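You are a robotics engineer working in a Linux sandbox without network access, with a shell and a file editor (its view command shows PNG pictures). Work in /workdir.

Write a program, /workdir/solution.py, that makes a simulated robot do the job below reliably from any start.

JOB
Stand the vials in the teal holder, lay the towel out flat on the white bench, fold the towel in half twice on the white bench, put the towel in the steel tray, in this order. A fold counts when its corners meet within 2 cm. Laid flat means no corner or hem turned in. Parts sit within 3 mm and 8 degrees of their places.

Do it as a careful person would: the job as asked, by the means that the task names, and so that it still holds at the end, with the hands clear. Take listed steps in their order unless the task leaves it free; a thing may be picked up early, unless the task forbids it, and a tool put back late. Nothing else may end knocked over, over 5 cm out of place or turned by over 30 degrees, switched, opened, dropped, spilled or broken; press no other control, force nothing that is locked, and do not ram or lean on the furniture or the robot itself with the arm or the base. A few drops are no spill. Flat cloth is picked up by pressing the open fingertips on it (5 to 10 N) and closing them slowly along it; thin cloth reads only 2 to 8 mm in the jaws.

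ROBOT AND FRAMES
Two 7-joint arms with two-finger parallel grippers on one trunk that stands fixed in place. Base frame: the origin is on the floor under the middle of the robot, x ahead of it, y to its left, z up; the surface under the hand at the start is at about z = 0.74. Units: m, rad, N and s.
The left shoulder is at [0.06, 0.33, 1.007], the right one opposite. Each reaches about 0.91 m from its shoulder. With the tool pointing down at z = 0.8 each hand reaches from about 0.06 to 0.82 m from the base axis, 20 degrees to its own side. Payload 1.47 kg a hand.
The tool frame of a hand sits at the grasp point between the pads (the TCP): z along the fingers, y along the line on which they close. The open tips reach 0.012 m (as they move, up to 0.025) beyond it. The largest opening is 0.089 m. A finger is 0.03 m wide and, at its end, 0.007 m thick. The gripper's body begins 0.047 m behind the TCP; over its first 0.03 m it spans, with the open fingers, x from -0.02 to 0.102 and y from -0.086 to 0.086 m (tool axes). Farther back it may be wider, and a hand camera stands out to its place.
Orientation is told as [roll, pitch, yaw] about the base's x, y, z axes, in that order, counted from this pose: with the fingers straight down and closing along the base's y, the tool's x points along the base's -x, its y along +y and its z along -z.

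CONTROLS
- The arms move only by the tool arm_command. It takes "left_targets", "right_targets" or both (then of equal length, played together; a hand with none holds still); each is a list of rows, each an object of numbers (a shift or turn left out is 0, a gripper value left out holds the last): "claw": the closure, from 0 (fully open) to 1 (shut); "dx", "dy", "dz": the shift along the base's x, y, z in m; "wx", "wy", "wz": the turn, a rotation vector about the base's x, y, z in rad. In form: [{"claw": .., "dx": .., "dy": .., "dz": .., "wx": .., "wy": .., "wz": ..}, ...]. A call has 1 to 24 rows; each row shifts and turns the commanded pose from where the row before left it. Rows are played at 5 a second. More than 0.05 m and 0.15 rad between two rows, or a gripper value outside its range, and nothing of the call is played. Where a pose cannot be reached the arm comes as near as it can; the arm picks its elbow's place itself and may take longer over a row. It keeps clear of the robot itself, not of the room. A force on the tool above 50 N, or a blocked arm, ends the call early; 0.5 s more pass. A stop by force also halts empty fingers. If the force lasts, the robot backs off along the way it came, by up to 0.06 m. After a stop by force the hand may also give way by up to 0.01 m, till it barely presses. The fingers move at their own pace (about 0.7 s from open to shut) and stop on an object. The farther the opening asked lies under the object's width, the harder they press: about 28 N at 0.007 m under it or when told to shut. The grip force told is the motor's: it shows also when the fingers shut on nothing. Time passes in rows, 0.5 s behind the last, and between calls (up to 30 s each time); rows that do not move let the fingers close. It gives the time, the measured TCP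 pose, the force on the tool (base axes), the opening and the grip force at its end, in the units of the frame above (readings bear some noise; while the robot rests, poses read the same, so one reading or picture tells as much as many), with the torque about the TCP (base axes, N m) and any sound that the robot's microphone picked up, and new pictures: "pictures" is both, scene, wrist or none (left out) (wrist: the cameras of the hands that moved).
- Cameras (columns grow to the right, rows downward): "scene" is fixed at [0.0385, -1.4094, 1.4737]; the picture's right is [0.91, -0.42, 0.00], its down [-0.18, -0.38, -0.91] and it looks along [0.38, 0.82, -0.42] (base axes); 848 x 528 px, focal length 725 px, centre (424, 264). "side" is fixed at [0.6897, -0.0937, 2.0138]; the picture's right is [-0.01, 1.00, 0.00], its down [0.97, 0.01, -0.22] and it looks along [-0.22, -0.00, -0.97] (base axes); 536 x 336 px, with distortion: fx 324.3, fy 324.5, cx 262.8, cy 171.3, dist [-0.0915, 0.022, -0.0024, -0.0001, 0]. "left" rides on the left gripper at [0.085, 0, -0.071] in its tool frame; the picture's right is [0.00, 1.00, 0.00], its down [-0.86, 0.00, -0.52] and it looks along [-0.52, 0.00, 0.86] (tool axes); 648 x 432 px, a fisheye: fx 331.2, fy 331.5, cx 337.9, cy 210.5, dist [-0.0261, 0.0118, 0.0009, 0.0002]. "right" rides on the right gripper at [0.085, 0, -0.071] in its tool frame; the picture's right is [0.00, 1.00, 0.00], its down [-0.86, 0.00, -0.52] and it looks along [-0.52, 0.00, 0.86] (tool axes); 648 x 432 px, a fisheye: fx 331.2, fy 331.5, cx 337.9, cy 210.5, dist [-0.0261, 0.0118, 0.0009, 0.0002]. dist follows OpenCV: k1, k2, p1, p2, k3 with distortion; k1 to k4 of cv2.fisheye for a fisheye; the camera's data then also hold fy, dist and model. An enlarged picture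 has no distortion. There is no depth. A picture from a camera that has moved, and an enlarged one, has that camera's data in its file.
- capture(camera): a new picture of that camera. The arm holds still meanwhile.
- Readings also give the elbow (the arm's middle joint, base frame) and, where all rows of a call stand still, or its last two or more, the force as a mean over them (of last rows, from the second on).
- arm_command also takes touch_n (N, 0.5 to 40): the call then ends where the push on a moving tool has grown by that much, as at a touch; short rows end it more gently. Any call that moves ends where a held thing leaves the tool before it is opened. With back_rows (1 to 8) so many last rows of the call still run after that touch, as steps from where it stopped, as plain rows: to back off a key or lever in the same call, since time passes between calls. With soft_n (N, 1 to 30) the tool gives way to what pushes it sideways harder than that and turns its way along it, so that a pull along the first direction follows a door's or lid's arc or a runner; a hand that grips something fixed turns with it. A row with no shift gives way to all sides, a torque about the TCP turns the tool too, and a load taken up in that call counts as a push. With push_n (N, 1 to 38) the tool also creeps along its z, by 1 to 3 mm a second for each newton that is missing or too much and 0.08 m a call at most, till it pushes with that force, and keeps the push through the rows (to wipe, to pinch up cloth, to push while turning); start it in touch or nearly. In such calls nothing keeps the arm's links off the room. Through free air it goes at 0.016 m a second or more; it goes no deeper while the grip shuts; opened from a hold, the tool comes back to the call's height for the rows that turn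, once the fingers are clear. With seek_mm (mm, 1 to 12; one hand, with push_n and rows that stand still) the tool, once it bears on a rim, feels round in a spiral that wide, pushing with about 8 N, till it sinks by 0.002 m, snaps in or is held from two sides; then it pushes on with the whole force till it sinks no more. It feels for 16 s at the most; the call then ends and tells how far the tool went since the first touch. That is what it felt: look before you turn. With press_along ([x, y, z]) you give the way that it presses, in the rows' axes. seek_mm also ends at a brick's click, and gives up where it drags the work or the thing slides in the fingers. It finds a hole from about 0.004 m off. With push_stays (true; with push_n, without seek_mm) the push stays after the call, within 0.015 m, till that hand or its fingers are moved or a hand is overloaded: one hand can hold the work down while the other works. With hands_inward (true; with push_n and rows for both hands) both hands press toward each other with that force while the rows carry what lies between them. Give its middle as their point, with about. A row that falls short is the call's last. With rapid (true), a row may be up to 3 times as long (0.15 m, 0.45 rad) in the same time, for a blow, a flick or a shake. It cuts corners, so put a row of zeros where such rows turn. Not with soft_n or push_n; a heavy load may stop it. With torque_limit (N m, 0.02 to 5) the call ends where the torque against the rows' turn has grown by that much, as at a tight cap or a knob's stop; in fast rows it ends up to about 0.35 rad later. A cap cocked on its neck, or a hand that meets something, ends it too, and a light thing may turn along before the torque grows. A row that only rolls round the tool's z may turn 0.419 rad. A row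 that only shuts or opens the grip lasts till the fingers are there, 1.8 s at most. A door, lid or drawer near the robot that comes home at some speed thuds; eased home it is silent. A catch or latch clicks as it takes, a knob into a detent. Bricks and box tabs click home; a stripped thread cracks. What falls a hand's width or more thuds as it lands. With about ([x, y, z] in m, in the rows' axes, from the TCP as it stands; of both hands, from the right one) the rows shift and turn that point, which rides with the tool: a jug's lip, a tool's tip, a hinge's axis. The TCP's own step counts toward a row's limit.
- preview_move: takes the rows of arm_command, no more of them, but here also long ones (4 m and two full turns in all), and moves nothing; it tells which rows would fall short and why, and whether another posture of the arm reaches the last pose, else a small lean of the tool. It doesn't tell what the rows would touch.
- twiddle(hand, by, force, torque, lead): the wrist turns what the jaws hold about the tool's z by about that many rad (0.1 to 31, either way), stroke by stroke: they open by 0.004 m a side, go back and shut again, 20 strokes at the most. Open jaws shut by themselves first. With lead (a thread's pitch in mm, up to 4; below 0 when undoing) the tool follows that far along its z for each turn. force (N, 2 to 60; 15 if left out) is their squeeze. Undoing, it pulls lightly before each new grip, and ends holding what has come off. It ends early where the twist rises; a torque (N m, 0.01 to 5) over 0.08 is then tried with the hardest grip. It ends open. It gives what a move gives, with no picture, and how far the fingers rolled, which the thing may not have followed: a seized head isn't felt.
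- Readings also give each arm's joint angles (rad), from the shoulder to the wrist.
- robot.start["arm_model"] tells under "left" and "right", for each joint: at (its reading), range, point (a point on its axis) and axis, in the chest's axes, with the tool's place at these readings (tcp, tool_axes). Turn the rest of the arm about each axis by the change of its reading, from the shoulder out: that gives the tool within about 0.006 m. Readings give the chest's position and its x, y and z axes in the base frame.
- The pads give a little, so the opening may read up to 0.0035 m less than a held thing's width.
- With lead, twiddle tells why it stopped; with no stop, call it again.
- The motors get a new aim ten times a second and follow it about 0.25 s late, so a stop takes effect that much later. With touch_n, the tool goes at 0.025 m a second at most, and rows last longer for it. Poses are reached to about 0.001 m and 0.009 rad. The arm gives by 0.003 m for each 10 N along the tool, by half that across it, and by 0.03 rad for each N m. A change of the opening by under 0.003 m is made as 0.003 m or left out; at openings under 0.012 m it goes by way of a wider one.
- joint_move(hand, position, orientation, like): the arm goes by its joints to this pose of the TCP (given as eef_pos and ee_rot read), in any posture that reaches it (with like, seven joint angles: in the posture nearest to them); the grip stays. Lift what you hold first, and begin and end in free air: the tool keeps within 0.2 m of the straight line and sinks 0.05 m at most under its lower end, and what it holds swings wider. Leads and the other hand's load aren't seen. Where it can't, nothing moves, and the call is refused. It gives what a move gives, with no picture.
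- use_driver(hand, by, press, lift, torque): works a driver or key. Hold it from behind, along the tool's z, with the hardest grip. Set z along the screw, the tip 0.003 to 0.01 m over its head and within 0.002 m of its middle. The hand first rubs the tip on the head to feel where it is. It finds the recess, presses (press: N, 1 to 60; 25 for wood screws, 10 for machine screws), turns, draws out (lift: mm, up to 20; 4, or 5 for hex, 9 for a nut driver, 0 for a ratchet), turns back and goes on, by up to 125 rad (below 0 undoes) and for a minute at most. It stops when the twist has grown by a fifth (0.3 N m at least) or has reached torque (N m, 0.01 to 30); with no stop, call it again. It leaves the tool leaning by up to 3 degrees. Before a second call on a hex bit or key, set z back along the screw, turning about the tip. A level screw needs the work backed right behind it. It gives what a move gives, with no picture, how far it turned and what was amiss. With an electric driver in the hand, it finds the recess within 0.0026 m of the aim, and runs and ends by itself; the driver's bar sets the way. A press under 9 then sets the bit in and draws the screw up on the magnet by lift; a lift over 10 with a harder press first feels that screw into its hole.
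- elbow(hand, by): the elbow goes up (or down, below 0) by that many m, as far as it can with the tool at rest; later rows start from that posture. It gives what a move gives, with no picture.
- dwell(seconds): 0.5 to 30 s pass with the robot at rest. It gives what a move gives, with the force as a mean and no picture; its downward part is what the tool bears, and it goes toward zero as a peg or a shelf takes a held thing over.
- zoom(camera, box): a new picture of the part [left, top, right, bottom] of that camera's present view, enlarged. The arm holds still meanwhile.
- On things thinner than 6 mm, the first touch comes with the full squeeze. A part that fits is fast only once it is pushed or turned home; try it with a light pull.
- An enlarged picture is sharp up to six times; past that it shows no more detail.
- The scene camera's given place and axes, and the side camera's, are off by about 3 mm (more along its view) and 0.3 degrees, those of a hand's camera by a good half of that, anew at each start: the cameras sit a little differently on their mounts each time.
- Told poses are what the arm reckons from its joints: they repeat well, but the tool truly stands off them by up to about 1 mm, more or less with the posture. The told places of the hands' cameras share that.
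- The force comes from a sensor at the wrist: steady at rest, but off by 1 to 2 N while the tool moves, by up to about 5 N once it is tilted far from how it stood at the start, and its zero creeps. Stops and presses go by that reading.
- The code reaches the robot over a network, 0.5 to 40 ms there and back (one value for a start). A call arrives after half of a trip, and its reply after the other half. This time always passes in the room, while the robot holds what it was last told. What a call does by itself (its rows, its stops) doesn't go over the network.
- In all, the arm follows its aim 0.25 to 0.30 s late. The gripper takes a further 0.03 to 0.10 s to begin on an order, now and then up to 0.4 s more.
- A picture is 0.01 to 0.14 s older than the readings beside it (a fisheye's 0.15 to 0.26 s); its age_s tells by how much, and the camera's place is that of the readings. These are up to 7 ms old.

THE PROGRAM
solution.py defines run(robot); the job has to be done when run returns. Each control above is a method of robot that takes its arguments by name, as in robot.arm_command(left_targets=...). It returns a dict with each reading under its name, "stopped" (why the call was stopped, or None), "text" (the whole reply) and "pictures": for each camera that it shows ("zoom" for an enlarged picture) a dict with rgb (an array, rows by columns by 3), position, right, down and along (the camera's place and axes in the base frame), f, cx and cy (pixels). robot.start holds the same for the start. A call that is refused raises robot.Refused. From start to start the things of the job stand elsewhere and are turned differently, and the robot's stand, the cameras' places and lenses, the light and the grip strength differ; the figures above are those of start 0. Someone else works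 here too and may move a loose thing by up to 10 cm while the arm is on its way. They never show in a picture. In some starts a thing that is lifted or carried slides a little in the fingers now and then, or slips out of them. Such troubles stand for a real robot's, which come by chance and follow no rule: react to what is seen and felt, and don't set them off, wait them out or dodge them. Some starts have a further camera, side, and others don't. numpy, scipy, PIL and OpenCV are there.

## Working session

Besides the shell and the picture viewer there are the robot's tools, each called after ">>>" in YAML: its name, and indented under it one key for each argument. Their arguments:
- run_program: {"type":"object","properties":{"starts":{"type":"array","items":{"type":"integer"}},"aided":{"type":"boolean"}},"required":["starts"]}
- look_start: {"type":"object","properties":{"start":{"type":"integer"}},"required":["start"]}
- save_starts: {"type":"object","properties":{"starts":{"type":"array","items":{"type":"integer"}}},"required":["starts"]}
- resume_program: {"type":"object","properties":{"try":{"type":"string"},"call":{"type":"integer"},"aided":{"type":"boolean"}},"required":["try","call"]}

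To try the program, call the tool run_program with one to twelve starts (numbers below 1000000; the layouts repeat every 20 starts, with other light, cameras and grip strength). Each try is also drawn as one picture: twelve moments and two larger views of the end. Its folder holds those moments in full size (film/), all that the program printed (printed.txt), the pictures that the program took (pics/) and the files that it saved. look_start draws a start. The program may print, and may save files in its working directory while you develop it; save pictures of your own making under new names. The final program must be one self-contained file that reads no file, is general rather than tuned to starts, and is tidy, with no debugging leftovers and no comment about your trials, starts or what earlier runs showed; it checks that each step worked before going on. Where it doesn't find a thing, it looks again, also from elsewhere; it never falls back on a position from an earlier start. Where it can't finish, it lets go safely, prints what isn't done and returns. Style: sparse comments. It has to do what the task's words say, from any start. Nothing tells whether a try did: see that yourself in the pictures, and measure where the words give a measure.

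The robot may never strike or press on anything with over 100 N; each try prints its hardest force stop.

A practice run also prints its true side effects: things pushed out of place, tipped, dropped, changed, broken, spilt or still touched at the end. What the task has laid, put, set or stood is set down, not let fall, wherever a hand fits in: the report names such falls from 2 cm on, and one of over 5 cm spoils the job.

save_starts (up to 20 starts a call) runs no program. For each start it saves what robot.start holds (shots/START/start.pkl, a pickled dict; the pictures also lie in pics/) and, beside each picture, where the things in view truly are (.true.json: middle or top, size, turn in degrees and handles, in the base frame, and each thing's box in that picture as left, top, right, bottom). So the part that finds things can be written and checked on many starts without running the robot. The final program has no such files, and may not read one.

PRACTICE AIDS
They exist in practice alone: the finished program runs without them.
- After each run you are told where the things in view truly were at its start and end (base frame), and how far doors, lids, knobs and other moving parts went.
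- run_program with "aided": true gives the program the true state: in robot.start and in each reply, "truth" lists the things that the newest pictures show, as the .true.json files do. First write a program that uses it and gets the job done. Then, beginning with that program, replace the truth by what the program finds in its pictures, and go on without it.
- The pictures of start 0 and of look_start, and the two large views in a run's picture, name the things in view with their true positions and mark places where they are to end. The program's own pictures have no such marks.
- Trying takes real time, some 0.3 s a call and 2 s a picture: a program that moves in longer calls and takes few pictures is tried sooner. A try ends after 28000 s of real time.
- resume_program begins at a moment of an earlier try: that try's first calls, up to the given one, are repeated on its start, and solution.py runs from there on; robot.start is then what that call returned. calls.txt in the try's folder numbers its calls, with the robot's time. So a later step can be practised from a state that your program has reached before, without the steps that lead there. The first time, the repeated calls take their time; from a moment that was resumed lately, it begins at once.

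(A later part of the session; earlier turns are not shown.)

View /workdir/view/s.png

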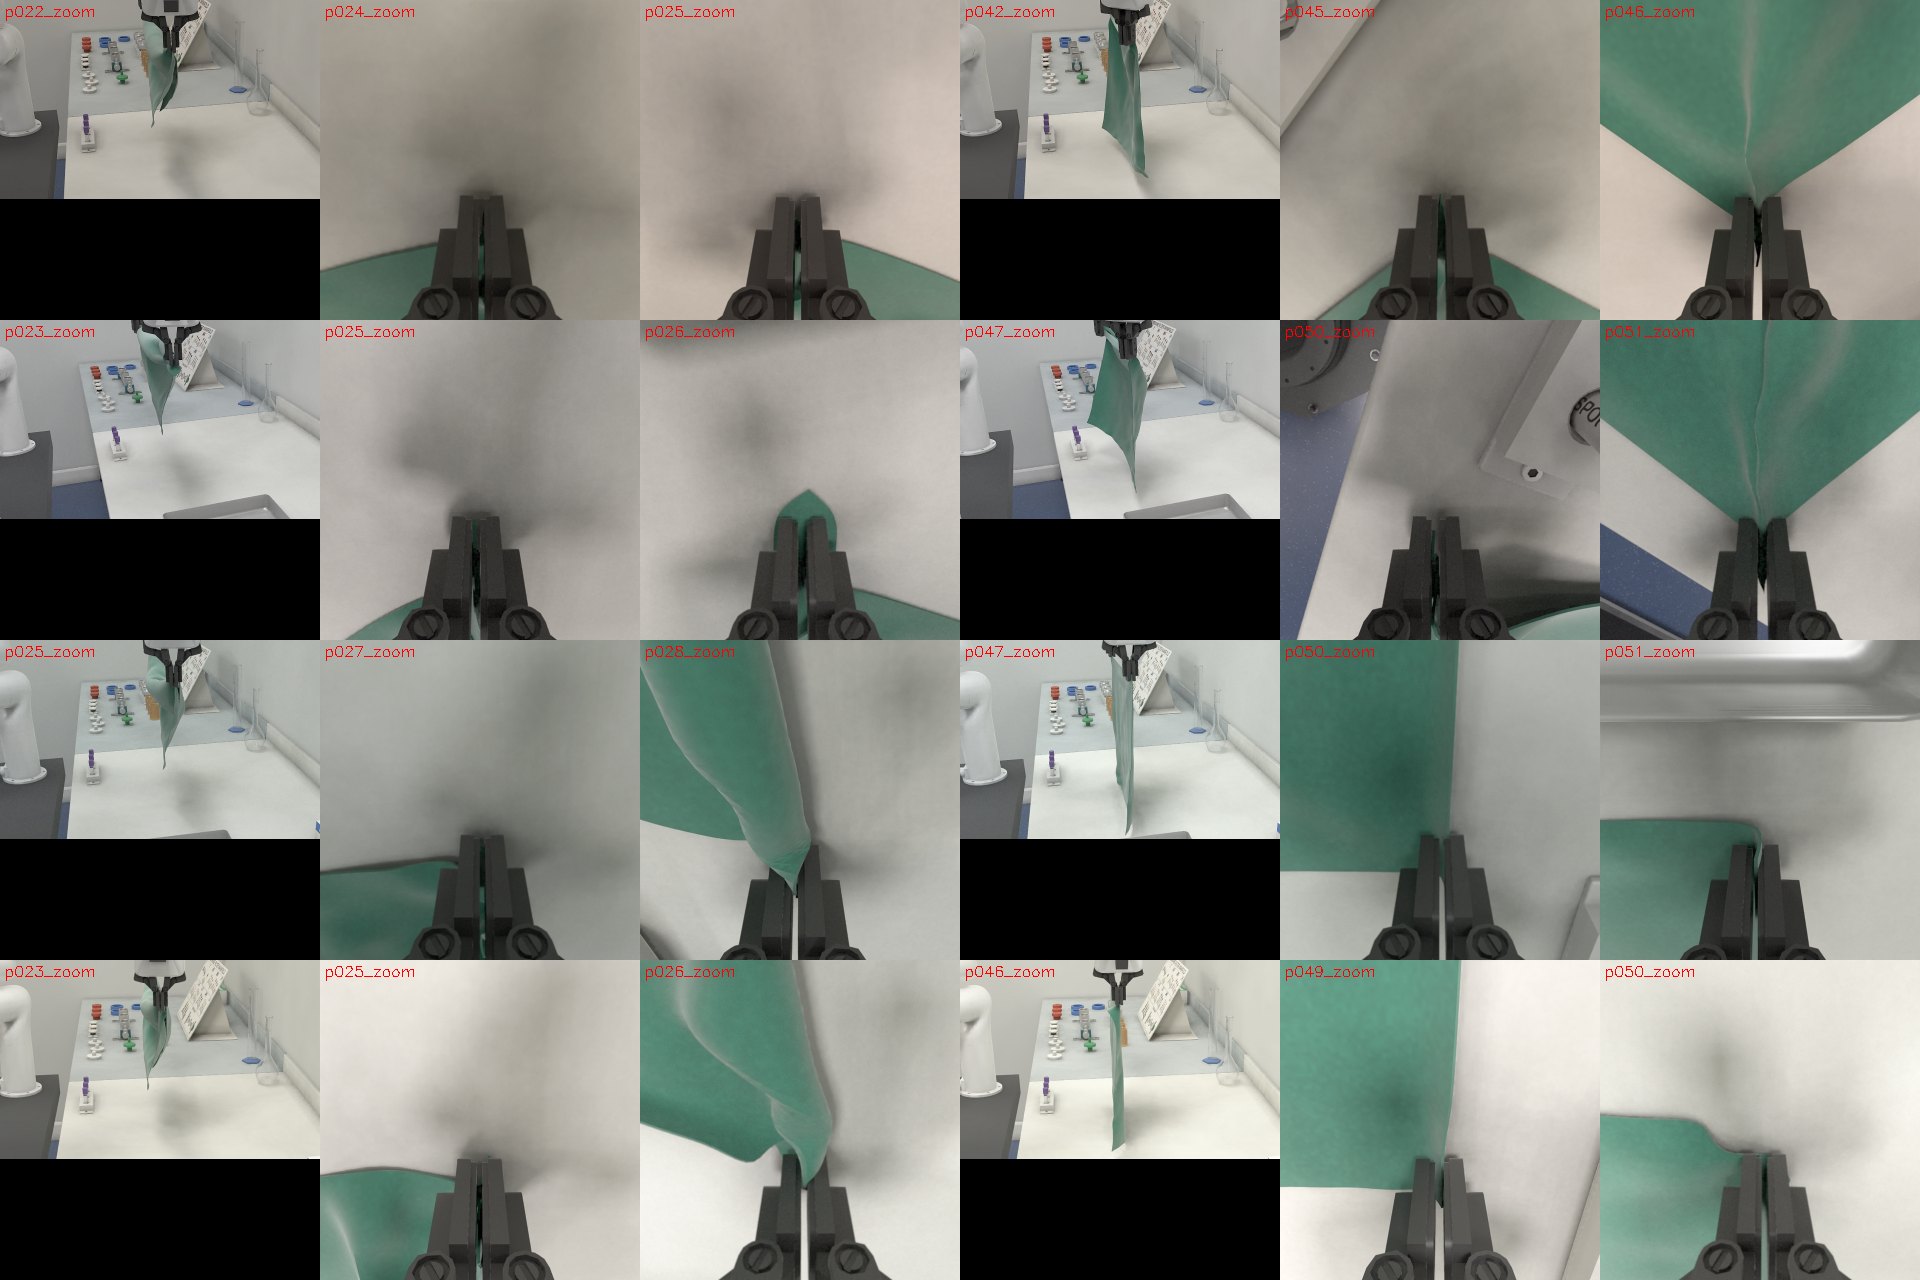

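```bash
cd /workdir; ls; ls dev src; wc -l src/*; cat src/a_core.py
```

```text
dev
pics
runs
shots
solution.py
src
start0
view
dev:
base0.py
build.sh
dbg.py
exp.py
f_towel_v1.txt
lib.py
lint.py
log.sh
main.py
main_towel.py
mock.py
sheet.py
show.sh
story.py
sum.py
x1.py
x2.py
zooms.sh

src:
a_core.py
b_view.py
c_find.py
e_job.py
f_towel.py
  273 src/a_core.py
   92 src/b_view.py
  201 src/c_find.py
  170 src/e_job.py
  381 src/f_towel.py
 1117 total
"""Stands the vials in the holder, then spreads the towel, folds it twice and lays it in the tray."""
import itertools
from collections import namedtuple

import cv2
import numpy as np
from scipy.spatial.transform import Rotation

HANDS = ("left", "right")
SIDE = {"left": 1.0, "right": -1.0}
OTHER = {"left": "right", "right": "left"}
FINGERS_DOWN = np.diag([-1.0, 1.0, -1.0])
UP = np.array([0.0, 0.0, 1.0])
AHEAD, LEFTWARD = np.eye(2)
UPRIGHT = np.zeros(2)
FULL_OPEN = 0.089
GIVE = 0.0003
STRETCH_LIMIT = 0.632

BENCH_Z = 0.74
CLOTH_Z = BENCH_Z + 0.002
TRAVEL_Z = BENCH_Z + 0.12
LOOK_Z = BENCH_Z + 0.40
VIAL_LENGTH = 0.06
CAP_RADIUS = 0.007
CAP_TOP_Z = BENCH_Z + 0.064
CAP_GRIP = 0.018
HOLDER_TOP_Z = BENCH_Z + 0.023
HOLDER_HALF = np.array([0.066, 0.018])
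HOLE_RADIUS = 0.0066
RACK_HALF = np.array([0.076, 0.018])
HOLDER_TO_TRAY = 0.143
TRAY_HALF = 0.125
TRAY_FLOOR_Z = BENCH_Z + 0.004
TRAY_RIM_Z = BENCH_Z + 0.04
TOWEL = 0.358
HANGING = TOWEL / 2 - 0.015
FOLD_SLACK = 0.011

# lean: the way the fingers point from straight down, as a level vector whose length is the angle
Pose = namedtuple("Pose", "p yaw lean width", defaults=(UPRIGHT, None))


class Failed(Exception):
    pass


class Box(namedtuple("Box", "centre axis half")):
    """A level rectangle."""

    def local(self, xy):
        return (xy - self.centre) @ np.array([self.axis, across(self.axis)]).T

    def point(self, u, v):
        return self.centre + u * self.axis + v * across(self.axis)

    def gap(self, xy):
        return (abs(self.local(xy)) - self.half).max(-1)

    def corners(self):
        return np.array([self.point(u * self.half[0], v * self.half[1]) for u, v in ((1, 1), (-1, 1), (-1, -1), (1, -1))])


def norm(v):
    return float(np.linalg.norm(v))


def unit(v):
    return np.asarray(v, float) / max(norm(v), 1e-9)


def heading(v):
    return float(np.arctan2(v[1], v[0]))


def along(angle):
    return np.array([np.cos(angle), np.sin(angle)])


def across(v):
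    return np.array([-v[1], v[0]])


def wrap(angle, period=2 * np.pi):
    return (angle + period / 2) % period - period / 2


def at(xy, z):
    return np.array([xy[0], xy[1], z], float)


def leaning(lean):
    return Rotation.from_rotvec([lean[1], -lean[0], 0.0]).as_matrix()


def tool_axes(yaw, lean):
    return leaning(lean) @ Rotation.from_rotvec(yaw * UP).as_matrix() @ FINGERS_DOWN


def tip_reach(width):
    """How far the fingertips stand beyond the TCP; the fingers swing on 55 mm links."""
    return np.sqrt(0.055 ** 2 - (width / 2 - 0.009) ** 2) - 0.03


def tips_at(point, yaw, lean=UPRIGHT, width=0.0):
    return Pose(point - tip_reach(width) * tool_axes(yaw, lean)[:, 2], yaw, lean, width)


def shoulder(hand):
    return np.array([0.06, 0.33 * SIDE[hand], 1.007])


def azimuth(hand, p):
    return heading(p[:2] - shoulder(hand)[:2])


def wrist_turn(hand, p, yaw):
    """The last joint's angle from its stop; it is free from about 0.1 to 6.2 rad."""
    return SIDE[hand] * (yaw - azimuth(hand, p))


def within_wrist(hand, p, yaw, margin=0.3):
    return azimuth(hand, p) + SIDE[hand] * np.clip(wrist_turn(hand, p, yaw), margin, 2 * np.pi - margin)


def yaw_for(hand, p, camera_side):
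    """The yaw within the wrist's range that puts the hand's camera on that side."""
    return azimuth(hand, p) + SIDE[hand] * (wrist_turn(hand, p, heading(-camera_side)) % (2 * np.pi))


def stretch(hand, pose):
    """The distance from shoulder to wrist that a pose needs."""
    down = tool_axes(pose.yaw, pose.lean)[:, 2]
    flange = pose.p - 0.247 * down - shoulder(hand)
    axial = flange @ down
    return float(np.hypot(axial, norm(flange - axial * down) - 0.076))


def lean_to_reach(hand, tips, wanted=UPRIGHT):
    """A wanted lean, with as much outward lean added as the fingertips need to get to a point."""
    for angle in np.arange(0.0, 1.15, 0.02):
        lean = wanted + angle * along(azimuth(hand, tips))
        if stretch(hand, tips_at(tips, 0.0, lean)) < STRETCH_LIMIT:
            break
    return lean


class Arms:
    """Moves both hands through absolute poses and keeps the latest readings."""

    def __init__(self, robot):
        self.robot = robot
        self.state = robot.start
        self.aim = {hand: self.measured(hand) for hand in HANDS}

    def position(self, hand):
        return np.array(self.state[hand + "_eef_pos"], float)

    def axes(self, hand):
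        return Rotation.from_euler("xyz", self.state[hand + "_ee_rot"]).as_matrix() @ FINGERS_DOWN

    def tips(self, hand):
        return self.position(hand) + tip_reach(self.width(hand)) * self.axes(hand)[:, 2]

    def force(self, hand):
        return np.array(self.state[hand + "_force"], float)

    def width(self, hand):
        return self.state[hand + "_grip_width"]

    def joints(self, hand):
        return self.state[hand + "_joint angles"]

    def measured(self, hand):
        p, axes = self.position(hand), self.axes(hand)
        lean = unit(axes[:2, 2]) * np.arccos(np.clip(-axes[2, 2], -1, 1))
        yaw = heading(-leaning(lean).T @ axes[:, 0])
        wrist = azimuth(hand, p) + SIDE[hand] * (self.joints(hand)[6] + np.pi)
        return Pose(p - GIVE * self.force(hand)[2] * UP, wrist + wrap(yaw - wrist), lean)

    def rows(self, paths, step):
        """Cuts paths of equally many poses into rows that the hands play together."""
        rows = {hand: [] for hand in paths}
        last = {hand: self.aim[hand] for hand in paths}
        for goals in zip(*paths.values()):
            legs = [(last[hand], goal) for hand, goal in zip(paths, goals)]
            turn = 0.145 if any(norm(b.p - a.p) + norm(a.lean) + norm(b.lean) for a, b in legs) else 0.41
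            need = max(max(norm(b.p - a.p) / step, (abs(b.yaw - a.yaw) + norm(b.lean - a.lean)) / turn) for a, b in legs)
            count = max(1, int(np.ceil(need - 1e-6)))
            for hand, (a, b) in zip(paths, legs):
                axes = [tool_axes(a.yaw + t * (b.yaw - a.yaw), a.lean + t * (b.lean - a.lean))
                        for t in np.linspace(0, 1, count + 1)]
                for old, new in zip(axes, axes[1:]):
                    values = np.r_[(b.p - a.p) / count, Rotation.from_matrix(new @ old.T).as_rotvec()]
                    rows[hand].append(dict(zip(("dx", "dy", "dz", "wx", "wy", "wz"), map(float, values))))
                if b.width is not None:
                    rows[hand][-count]["claw"] = float(np.clip(1 - b.width / FULL_OPEN, 0, 1))
                last[hand] = b
        return rows

    def go(self, paths, step=0.045, **options):
        """Plays a pose or a list of poses for each hand; tells whether they were played to the end."""
        paths = {hand: [path] if isinstance(path, Pose) else path for hand, path in paths.items()}
        rows = self.rows(paths, step)
        for i in range(0, len(next(iter(rows.values()))), 24):
            targets = {hand + "_targets": r[i:i + 24] for hand, r in rows.items()}
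            self.state = self.robot.arm_command(**targets, **options)
            cut = bool(self.state["stopped"]) or "out of reach" in self.state["text"]
            if cut:
                break
        for hand, path in paths.items():
            lost = cut or "push_n" in options or norm(path[-1].p - self.position(hand)) > 0.012
            self.aim[hand] = self.measured(hand) if lost else path[-1]._replace(width=None)
        return not cut

    def shifted(self, hand, by=(0, 0, 0), width=None):
        return self.aim[hand]._replace(p=self.aim[hand].p + by, width=width)

    def wait(self, seconds=0.5):
        self.state = self.robot.dwell(seconds=seconds)

    def swing(self, hand, pose):
        """Goes by the joints, to a plain posture; the shoulder joints drift against each other otherwise."""
        joints = self.joints(hand)
        like = [-SIDE[hand] * azimuth(hand, pose.p), 0.0, 0.0, joints[3], 0.0, joints[5],
                wrist_turn(hand, pose.p, pose.yaw) - np.pi]
        angles = Rotation.from_matrix(tool_axes(pose.yaw, pose.lean) @ FINGERS_DOWN).as_euler("xyz")
        try:
            self.state = self.robot.joint_move(hand=hand, position=pose.p.tolist(), orientation=angles.tolist(),
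                                               like=[float(q) for q in like])
        except self.robot.Refused:
            return
        self.aim[hand] = self.measured(hand)

    def rise(self, z, hands=HANDS):
        low = [hand for hand in hands if self.aim[hand].p[2] < z - 0.01]
        if low:
            self.go({hand: self.shifted(hand, (z - self.aim[hand].p[2]) * UP) for hand in low})

    def roll(self, yaws):
        """Makes the larger part of a long turn on the spot, where the wrist is quickest."""
        paths = {}
        for hand, yaw in yaws.items():
            aim = self.aim[hand]._replace(lean=UPRIGHT)
            yaw = within_wrist(hand, aim.p, yaw, 0.7)
            if abs(yaw - aim.yaw) > 1.2:
                paths[hand] = [aim, aim._replace(yaw=yaw)]
        if paths:
            self.go(paths)

    def park(self, poses):
        """Takes empty hands up to poses high over the bench and well apart."""
        self.rise(TRAVEL_Z, list(poses))
        far = {hand: pose for hand, pose in poses.items() if abs(pose.yaw - self.aim[hand].yaw) > 2.0}
        if far:
            self.go({hand: pose._replace(lean=UPRIGHT, yaw=self.aim[hand].yaw + azimuth(hand, pose.p) - azimuth(hand, self.aim[hand].p))
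                     if hand in far else pose for hand, pose in poses.items()})
            self.roll({hand: pose.yaw for hand, pose in far.items()})
        self.go({hand: [pose, pose] for hand, pose in poses.items()})
        for hand, pose in poses.items():
            if abs(self.joints(hand)[2]) > 0.9 or norm(self.aim[hand].p - pose.p) > 0.02:
                self.swing(hand, pose)

    def sync(self, hands=HANDS):
        """Reckons the next move from where the hands are, not from where they were sent."""
        for hand in hands:
            self.aim[hand] = self.measured(hand)

    def look(self, camera):
        return View(self.robot.capture(camera=camera)["pictures"][camera])

    def zoom(self, camera, box):
        return View(self.robot.zoom(camera=camera, box=[int(v) for v in box])["pictures"]["zoom"])
```

```bash
cd /workdir; cat src/f_towel.py
```

```text
# width: the jaws' opening; bite: the cloth between them when the outer finger stands on the bench, which tilt
# lets it do; inset: from the outline to the middle of the fingers; least: the opening that shows a good hold
Pinch = namedtuple("Pinch", "width bite tilt inset press least")
TIP = Pinch(0.04, None, 0.0, 0.016, 6.5, 0.0007)
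TUFT = Pinch(0.032, None, 0.0, 0.03, 6.5, 0.0007)
HEM = Pinch(0.03, 0.019, 0.07, 0.013, 7.0, 0.0007)
RIDGE = Pinch(0.04, None, 0.0, 0.014, 8.0, 0.0007)
DOUBLE_RIDGE = Pinch(0.046, None, 0.0, 0.016, 10.0, 0.0033)
CREASE = Pinch(0.034, 0.021, 0.14, 0.016, 7.0, 0.003)
Grip = namedtuple("Grip", "point out outer pinch")
Grip.__doc__ = "The jaws close along out, near a point of the outline that faces outer."


def between_fingers(grip):
    pinch = grip.pinch
    return grip.point - pinch.inset * grip.outer + (pinch.width / 2 - pinch.bite if pinch.bite else 0) * grip.out


def line_grips(ends, out, pinch):
    """Grips for the two ends of a line, given by hand."""
    axis = unit(ends["left"] - ends["right"])
    out = across(axis) * np.sign(across(axis) @ out)
    return {hand: Grip(ends[hand], out, SIDE[hand] * axis, pinch) for hand in HANDS}


def corner_grip(corner, pinch):
    return Grip(corner.p, across(corner.out), corner.out, pinch)


def by_hand(pair, key=lambda p: p[1]):
    return dict(zip(HANDS, sorted(pair, key=key, reverse=True)))


class Hold:
    """Poses for two hands that hold the towel between them and turn it till they stand on an axis."""

    def __init__(self, arms, axis):
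        left, right = (arms.tips(hand)[:2] for hand in HANDS)
        self.middle, self.apart, self.heading = (left + right) / 2, norm(left - right), heading(left - right)
        self.turn = wrap(heading(axis) - self.heading, np.pi)
        self.yaws = {hand: arms.aim[hand].yaw for hand in HANDS}

    def poses(self, xy, z, turned=1.0, lean=UPRIGHT):
        poses = {}
        for hand in HANDS:
            point = at(xy + SIDE[hand] * self.apart / 2 * along(self.heading + turned * self.turn), z)
            yaw = within_wrist(hand, point, self.yaws[hand] + turned * self.turn)
            poses[hand] = tips_at(point, yaw, lean_to_reach(hand, point, lean))
        return poses

    def trailing(self, tail, way, length, z, drag, lean=0.0):
        """Lays a hanging length of cloth down along a way and drags it straight, so that it ends at tail."""
        knots = ((-0.025 - drag, length + 0.012), (0.015 - drag, length - 0.012), (0.055 - drag, length - 0.04),
                 (length - 0.022 - drag / 2, 0.035), (length - 0.008, 0.013), (length, 0.009))
        return [self.poses(tail + shift * way, z + height, lean=-lean * way * (1 - height / knots[0][1]))
                for shift, height in knots]


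class Fingers:
    """Pinches cloth up and lets it go."""

    def __init__(self, arms):
        self.arms = arms

    def holding(self):
        return [hand for hand in HANDS if TIP.least < self.arms.width(hand) < 0.012]

    def choose_yaws(self, grips):
        """Yaws that keep the wrists in range and the cameras out of the other hand's way."""
        def cost(yaws):
            total, bodies = 0.0, []
            for (hand, grip), yaw in zip(grips.items(), yaws):
                total += abs(yaw - self.arms.aim[hand].yaw) + 20 * (abs(wrist_turn(hand, grip.point, yaw) - np.pi) > 2.8)
                bodies.append(between_fingers(grip) - np.linspace(0, 0.06, 4)[:, None] * along(yaw))
            if len(bodies) == 2:
                total += 1000 * max(0.0, 0.115 - np.linalg.norm(bodies[0][:, None] - bodies[1], axis=2).min())
            return total

        options = [[yaw_for(hand, grip.point, s * grip.outer) for s in (1, -1)] for hand, grip in grips.items()]
        return dict(zip(grips, min(itertools.product(*options), key=cost)))

    @staticmethod
    def over(hand, grip, yaw, height):
        point = at(between_fingers(grip), BENCH_Z + height + (grip.pinch.width / 2 + 0.004) * grip.pinch.tilt)
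        outward = grip.outer * np.sign(grip.outer @ along(azimuth(hand, point)))
        for angle in np.arange(0.0, 0.4, 0.02):
            lean = angle * outward - grip.pinch.tilt * grip.out
            if stretch(hand, tips_at(at(point, BENCH_Z), yaw, lean)) < STRETCH_LIMIT:
                break
        return tips_at(point + 0.01 * angle * UP, yaw, lean, grip.pinch.width)

    def refined(self, hand, grip):
        view = self.arms.look(hand)
        if grip.pinch in (TIP, TUFT):
            point = find_tip(view, grip.point, grip.outer)
        elif grip.pinch.bite:
            point = find_corner(view, grip.point, grip.out, grip.outer)
        else:
            point = find_middle(view, grip.point, grip.outer)
        print('take', hand, grip.point, point, round(self.arms.aim[hand].yaw, 2), self.arms.aim[hand].lean)
        return None if point is None else grip._replace(point=point)

    def take(self, grips):
        """Pinches the towel after a close look and lifts it a little; lays it back unless all hands hold."""
        arms = self.arms
        yaws = self.choose_yaws(grips)

        def descend(heights):
            return arms.go({hand: [self.over(hand, grip, yaws[hand], h) for h in heights] for hand, grip in grips.items()})

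        arms.roll(yaws)
        if not descend((0.14, 0.085, 0.085)):
            return False
        grips = {hand: self.refined(hand, grip) for hand, grip in grips.items()}
        arms.sync(grips)
        if not all(grips.values()) or not descend((0.05, 0.02, 0.009, 0.004, -0.0007)):
            return False
        for _ in range(3):
            excess = {hand: arms.force(hand)[2] - grip.pinch.press for hand, grip in grips.items()}
            if max(map(abs, excess.values())) < 1.5:
                break
            arms.go({hand: arms.shifted(hand, excess[hand] * 0.0005 * UP) for hand in grips})
        for share in (0.62, 0.32, 0.0, 0.0):
            if arms.go({hand: arms.shifted(hand, width=share * grip.pinch.width) for hand, grip in grips.items()}) and not share:
                break
        peek(self, 'closed')
        arms.sync(grips)
        arms.go({hand: arms.shifted(hand, 0.03 * UP) for hand in grips}, step=0.01)
        peek(self, 'lifted'); print('widths', [arms.width(h) for h in grips])
        if all(grip.pinch.least < arms.width(hand) < 0.012 for hand, grip in grips.items()):
            return True
        arms.go({hand: arms.shifted(hand, (BENCH_Z + 0.01 - arms.tips(hand)[2]) * UP) for hand in grips})
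        self.let_go(grips, 0.04)
        return False

    def carry(self, steps, step):
        """Plays poses for both hands; tells whether both still hold the towel at the last of them."""
        for _ in range(3):
            if self.arms.go({hand: [poses[hand] for poses in steps] for hand in HANDS}, step) or len(self.holding()) < 2:
                break
            offsets = [norm(poses["left"].p - self.arms.position("left")) for poses in steps]
            steps = steps[min(np.argmin(offsets) + 1, len(steps) - 1):]
        return len(self.holding()) == 2 and all(norm(steps[-1][hand].p - self.arms.position(hand)) < 0.015 for hand in HANDS)

    def let_go(self, hands, width):
        arms = self.arms
        peek(self, 'release')
        arms.go({hand: [arms.shifted(hand, width=width)] + [arms.shifted(hand, z * UP) for z in (0.0, 0.008, 0.02, 0.11)]
                 for hand in hands})


class Towel:
    """Spreads the towel, folds it twice and lays it in the tray; begins anew if a step spoils it."""

    def __init__(self, arms, bench):
        self.arms, self.bench, self.fingers = arms, bench, Fingers(arms)
        self.clutter = find_clutter(bench.views)
        self.cloth = find_towel(bench.views)
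        self.shunned = []
        self.steps_done = 0

    def run(self):
        self.look()
        for attempt in range(4):
            if attempt:
                self.steps_done = 0
                self.shake_out()
            for step in (self.spread, self.fold_once, self.fold_again, self.stow):
                print('==', step.__name__)
                if not step():
                    break
                self.steps_done += 1
            else:
                return
            if ONCE: break
        raise Failed("the towel did not come to lie as it should")

    def look(self, near=None, z=CLOTH_Z):
        if near is None:
            near = self.cloth.box.centre if self.cloth else np.array([0.5, 0.0])
        for shift in (0.0, 0.0, 0.25, -0.25):
            poses = {}
            for hand in HANDS:
                side = SIDE[hand] * LEFTWARD
                offset = np.array([max(near[0], 0.36), np.clip(near[1] + shift, -0.3, 0.3)]) + 0.15 * side - shoulder(hand)[:2]
                p = at(shoulder(hand)[:2] + min(norm(offset), 0.56) * unit(offset), LOOK_Z)
                poses[hand] = Pose(p, yaw_for(hand, p, side), UPRIGHT, 0.016)
            self.arms.park(poses)
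            views = [self.arms.look(hand) for hand in HANDS]
            self.bench.note_holder(views)
            self.cloth = c = find_towel(views, z)
            if c: print('cloth share %.3f whole %d ragged %.3f' % (c.share, c.whole, c.ragged), 'sides', c.sides.round(3), 'missing', c.missing.round(3), 'quad', c.quad.round(3).tolist())
            note(self)
            if self.cloth and self.cloth.whole:
                return
            if self.cloth:
                near = self.cloth.box.centre
        if not self.cloth:
            raise Failed("the towel is nowhere to be seen")

    def clearance(self):
        """For each point of the plan, half the side of the largest free square round it."""
        blocked = self.clutter.copy()
        for box in filter(None, (self.bench.tray, self.bench.holder, self.bench.rack)):
            blocked |= box.gap(PLAN) < 0
        return cv2.distanceTransform(np.uint8(~blocked), cv2.DIST_C, 3) * CELL

    def free_spot(self):
        score = 4 * np.minimum(self.clearance() - TOWEL / 2, 0.045) - np.linalg.norm(PLAN - [0.5, 0.0], axis=2)
        return PLAN.reshape(-1, 2)[score.argmax()]

    def free_corners(self):
        """The outline's corners that fingers can get down to."""
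        bench = self.bench
        return [c for c in self.cloth.corners()
                if all(abs(box.gap(c.p - 0.02 * c.out)) > 0.03 for box in filter(None, (bench.tray, bench.holder, bench.rack)))]

    def spread(self):
        vain = 0
        for _ in range(CYCLES):
            share, grips = self.cloth.share, self.choose_grips()
            if grips and vain < 3:
                self.hang_and_lay(grips)
                vain = vain + 1 if self.cloth.share < min(share + 0.1, 0.8) else 0
            else:
                self.shake_out()
                vain = 0
            if self.cloth.misfit(TOWEL, TOWEL) < 0.012 and self.cloth.missing.max() < 0.0065:
                return True
        return self.cloth.share > 0.93

    def choose_grips(self):
        """Two points of the outline that are likely to be corners of the towel, best the ends of one hem."""
        def is_hem(a, b):
            v = Box(a.p, unit(b.p - a.p), None).local(self.cloth.outline)[:, 1]
            return abs(norm(a.p - b.p) - TOWEL + 0.015) < 0.03 and min(v.max(), -v.min()) < 0.025

        def merit(pair):
            a, b = pair.values()
            blunt = sum(max(0.0, c.angle - 1.7) for c in (a, b))
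            shunned = sum(nearest(self.shunned, c.p, 0.05) is not None for c in (a, b))
            far = sum(max(0.0, norm(c.p - shoulder(hand)[:2]) - 0.71) for hand, c in pair.items())
            abreast = abs(unit(a.p - b.p)[1])
            return 1.5 * is_hem(a, b) + 4 * min(norm(a.p - b.p), 0.3) - 2 * blunt - 0.3 * shunned - 15 * far + abreast

        print('corners', [(c.p.round(3).tolist(), round(c.angle, 2)) for c in self.cloth.corners()])
        pairs = [by_hand(pair, lambda c: c.p[1]) for pair in itertools.combinations(self.free_corners(), 2)
                 if norm(pair[0].p - pair[1].p) > 0.2]
        if not pairs:
            return None
        best = max(pairs, key=merit)
        self.hem = is_hem(*best.values())
        print('pair', [c.p for c in best.values()], self.hem)
        grips = {hand: corner_grip(corner, TIP) for hand, corner in best.items()}
        if self.hem and VARIANT == 2:
            hem = line_grips({h: c.p for h, c in best.items()}, best['left'].p - self.cloth.outline.mean(0), HEM)
            grips.update({h: hem[h] for h in HANDS if 1.3 < best[h].angle < 1.85})
        return grips

    def hang_and_lay(self, grips):
        """Hangs the towel between the hands, draws it taut and trails it out on the bench."""
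        arms, fingers, spot = self.arms, self.fingers, self.free_spot()
        print('spot', spot)
        self.shunned = [grip.point for grip in grips.values()]
        if not fingers.take(grips):
            return self.look()
        hold = Hold(arms, LEFTWARD)
        way = AHEAD
        if self.hem and VARIANT:
            way = AHEAD * np.sign((self.cloth.outline.mean(0) - hold.middle) @ across(along(hold.heading)))
        length = TOWEL - 0.02
        top, start = BENCH_Z + length + 0.025, spot - (TOWEL / 2 + 0.03) * way
        if fingers.carry([hold.poses(hold.middle, BENCH_Z + 0.06, 0.0), hold.poses((hold.middle + spot) / 2, BENCH_Z + 0.24, 0.5),
                          hold.poses(spot - 0.05 * AHEAD, top)], 0.035):
            hold.apart = 0.43
            arms.go(hold.poses(spot - 0.05 * AHEAD, top), step=0.003, touch_n=3.0)
            hold.apart = norm(arms.tips("left") - arms.tips("right")) - 0.002
            print('apart', hold.apart, way, arms.force('left'), arms.force('right'), arms.width('left'), arms.width('right'))
            peek(self, 'hang')
            end = spot + (TOWEL / 2 - 0.02) * way if hold.apart < TOWEL else self.room_for(spot + 0.13 * way, hold.apart)
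            knots = ((0.0, top - BENCH_Z), (0.4, 0.2), (0.8, 0.05), (0.93, 0.018), (1.0, 0.006))
            if fingers.carry([hold.poses(start + t * (end - start), BENCH_Z + height) for t, height in knots], 0.03):
                self.shunned = [arms.tips(hand)[:2] for hand in HANDS]
                fingers.let_go(HANDS, 0.045)
        self.put_down()
        self.look(spot)

    def room_for(self, middle, apart):
        """Shifts a place for both hands sideways till each has room."""
        room = self.clearance()
        shifts = np.linspace(-0.1, 0.1, 21)[:, None] * LEFTWARD
        gaps = np.minimum(*(on_plan(room, middle + shifts + s * apart / 2 * LEFTWARD) for s in (1, -1)))
        return middle + shifts[np.argmax(np.minimum(gaps, 0.08) - 0.1 * abs(shifts[:, 1]))]

    def shake_out(self):
        """Lifts the towel by a tuft of its top layer, so that it falls open and shows other corners."""
        corners = sorted(self.free_corners(), key=lambda c: (nearest(self.shunned, c.p, 0.05) is not None, -c.p[0]))
        if not corners:
            raise Failed("the towel offers no hold")
        hand = min(HANDS, key=lambda h: norm(corners[0].p - shoulder(h)[:2]))
        self.shunned.append(corners[0].p)
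        self.bench.stand_aside(OTHER[hand])
        self.fingers.take({hand: corner_grip(corners[0], TUFT)})
        self.put_down()
        self.look()

    def put_down(self):
        """If a hand still holds the towel, trails it across the free spot and lets go."""
        arms, spot = self.arms, self.free_spot()
        if not self.fingers.holding():
            return
        hand = self.fingers.holding()[-1]
        arms.go({OTHER[hand]: arms.shifted(OTHER[hand], width=0.04)})
        self.bench.stand_aside(OTHER[hand])
        way, first = unit([1.0, SIDE[hand]]), arms.tips(hand)
        points = [at(first + 0.3 * (at(spot, 0) - first), BENCH_Z + 0.4)]
        points += [at(spot + shift * way, BENCH_Z + height) for shift, height in ((-0.05, 0.52), (-0.2, 0.48), (0.16, 0.06), (0.21, 0.012))]
        for point in points:
            arms.go({hand: tips_at(point, within_wrist(hand, point, arms.aim[hand].yaw), lean_to_reach(hand, point))}, 0.035)
        self.fingers.let_go([hand], 0.045)
        self.cloth = None

    def pinch_up(self, size, grips):
        """Takes the towel by these grips while it is a rectangle of about that size."""
        for _ in range(4):
            if self.cloth.misfit(*size) > 0.035:
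                break
            if self.fingers.take(grips()):
                return True
            self.look()
        return False

    def fold(self, size, axis, way, pinch):
        """Lifts the towel by its middle line along an axis, so that the halves hang together, and lays it down."""
        def grips():
            return line_grips({hand: np.mean(self.cloth.edge(SIDE[hand] * axis), 0) for hand in HANDS}, way, pinch)

        if not self.pinch_up(size, grips):
            return False
        hold, centre = Hold(self.arms, axis), self.cloth.quad.mean(0)
        if self.fingers.carry([hold.poses(hold.middle, BENCH_Z + HANGING + 0.025, 0.0)], 0.02):
            peek(self, 'hang')
            if self.fingers.carry(hold.trailing(centre - TOWEL / 4 * way, way, HANGING, BENCH_Z, 0.025, FOLD_LEAN), 0.015):
                self.fingers.let_go(HANDS, 0.018)
        self.put_down()
        self.look(centre)
        return self.cloth.misfit(size[0] / 2, size[1]) < FOLD_SLACK

    def fold_once(self):
        side = 1.0 if self.cloth.box.centre[1] > -0.02 else -1.0
        return self.fold((TOWEL, TOWEL), side * AHEAD, side * LEFTWARD, RIDGE)

    def fold_again(self):
        return self.fold((TOWEL, TOWEL / 2), LEFTWARD, -AHEAD, DOUBLE_RIDGE)

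    def stow(self):
        """Carries the towel by the ends of its last crease and trails it into the tray."""
        arms, bench, fingers = self.arms, self.bench, self.fingers
        size, top = (TOWEL / 2, TOWEL / 2), TRAY_RIM_Z + HANGING + 0.035
        if not self.pinch_up(size, lambda: line_grips(by_hand(self.cloth.edge(-AHEAD)), -AHEAD, CREASE)):
            return False
        hold = Hold(arms, LEFTWARD)
        steps = [hold.poses(hold.middle + 0.02 * AHEAD, BENCH_Z + 0.09, 0.0), hold.poses(hold.middle + 0.08 * AHEAD, top, 0.0)]
        for _ in range(3):
            tray = bench.tray
            ahead = along(wrap(heading(tray.axis), np.pi / 2))
            hold = Hold(arms, across(ahead))
            if not fingers.carry(steps + [hold.poses((hold.middle + tray.centre) / 2, top, 0.5), hold.poses(tray.centre, top)], 0.025):
                break
            peek(self, 'hang')
            print('tray seen', bench.note_holder([arms.look("right")]), tray.centre, bench.tray.centre)
            steps = []
            if norm(bench.tray.centre - tray.centre) < 0.012:
                if fingers.carry(hold.trailing(tray.centre + (TOWEL / 4 - 0.008) * ahead, -ahead, HANGING, TRAY_FLOOR_Z, 0.008), 0.015):
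                    fingers.let_go(HANDS, 0.018)
                break
        self.put_down()
        self.look(bench.tray.centre, TRAY_FLOOR_Z + 0.004)
        return self.cloth.misfit(*size) < FOLD_SLACK and bench.tray.gap(self.cloth.quad).max() < 0
```

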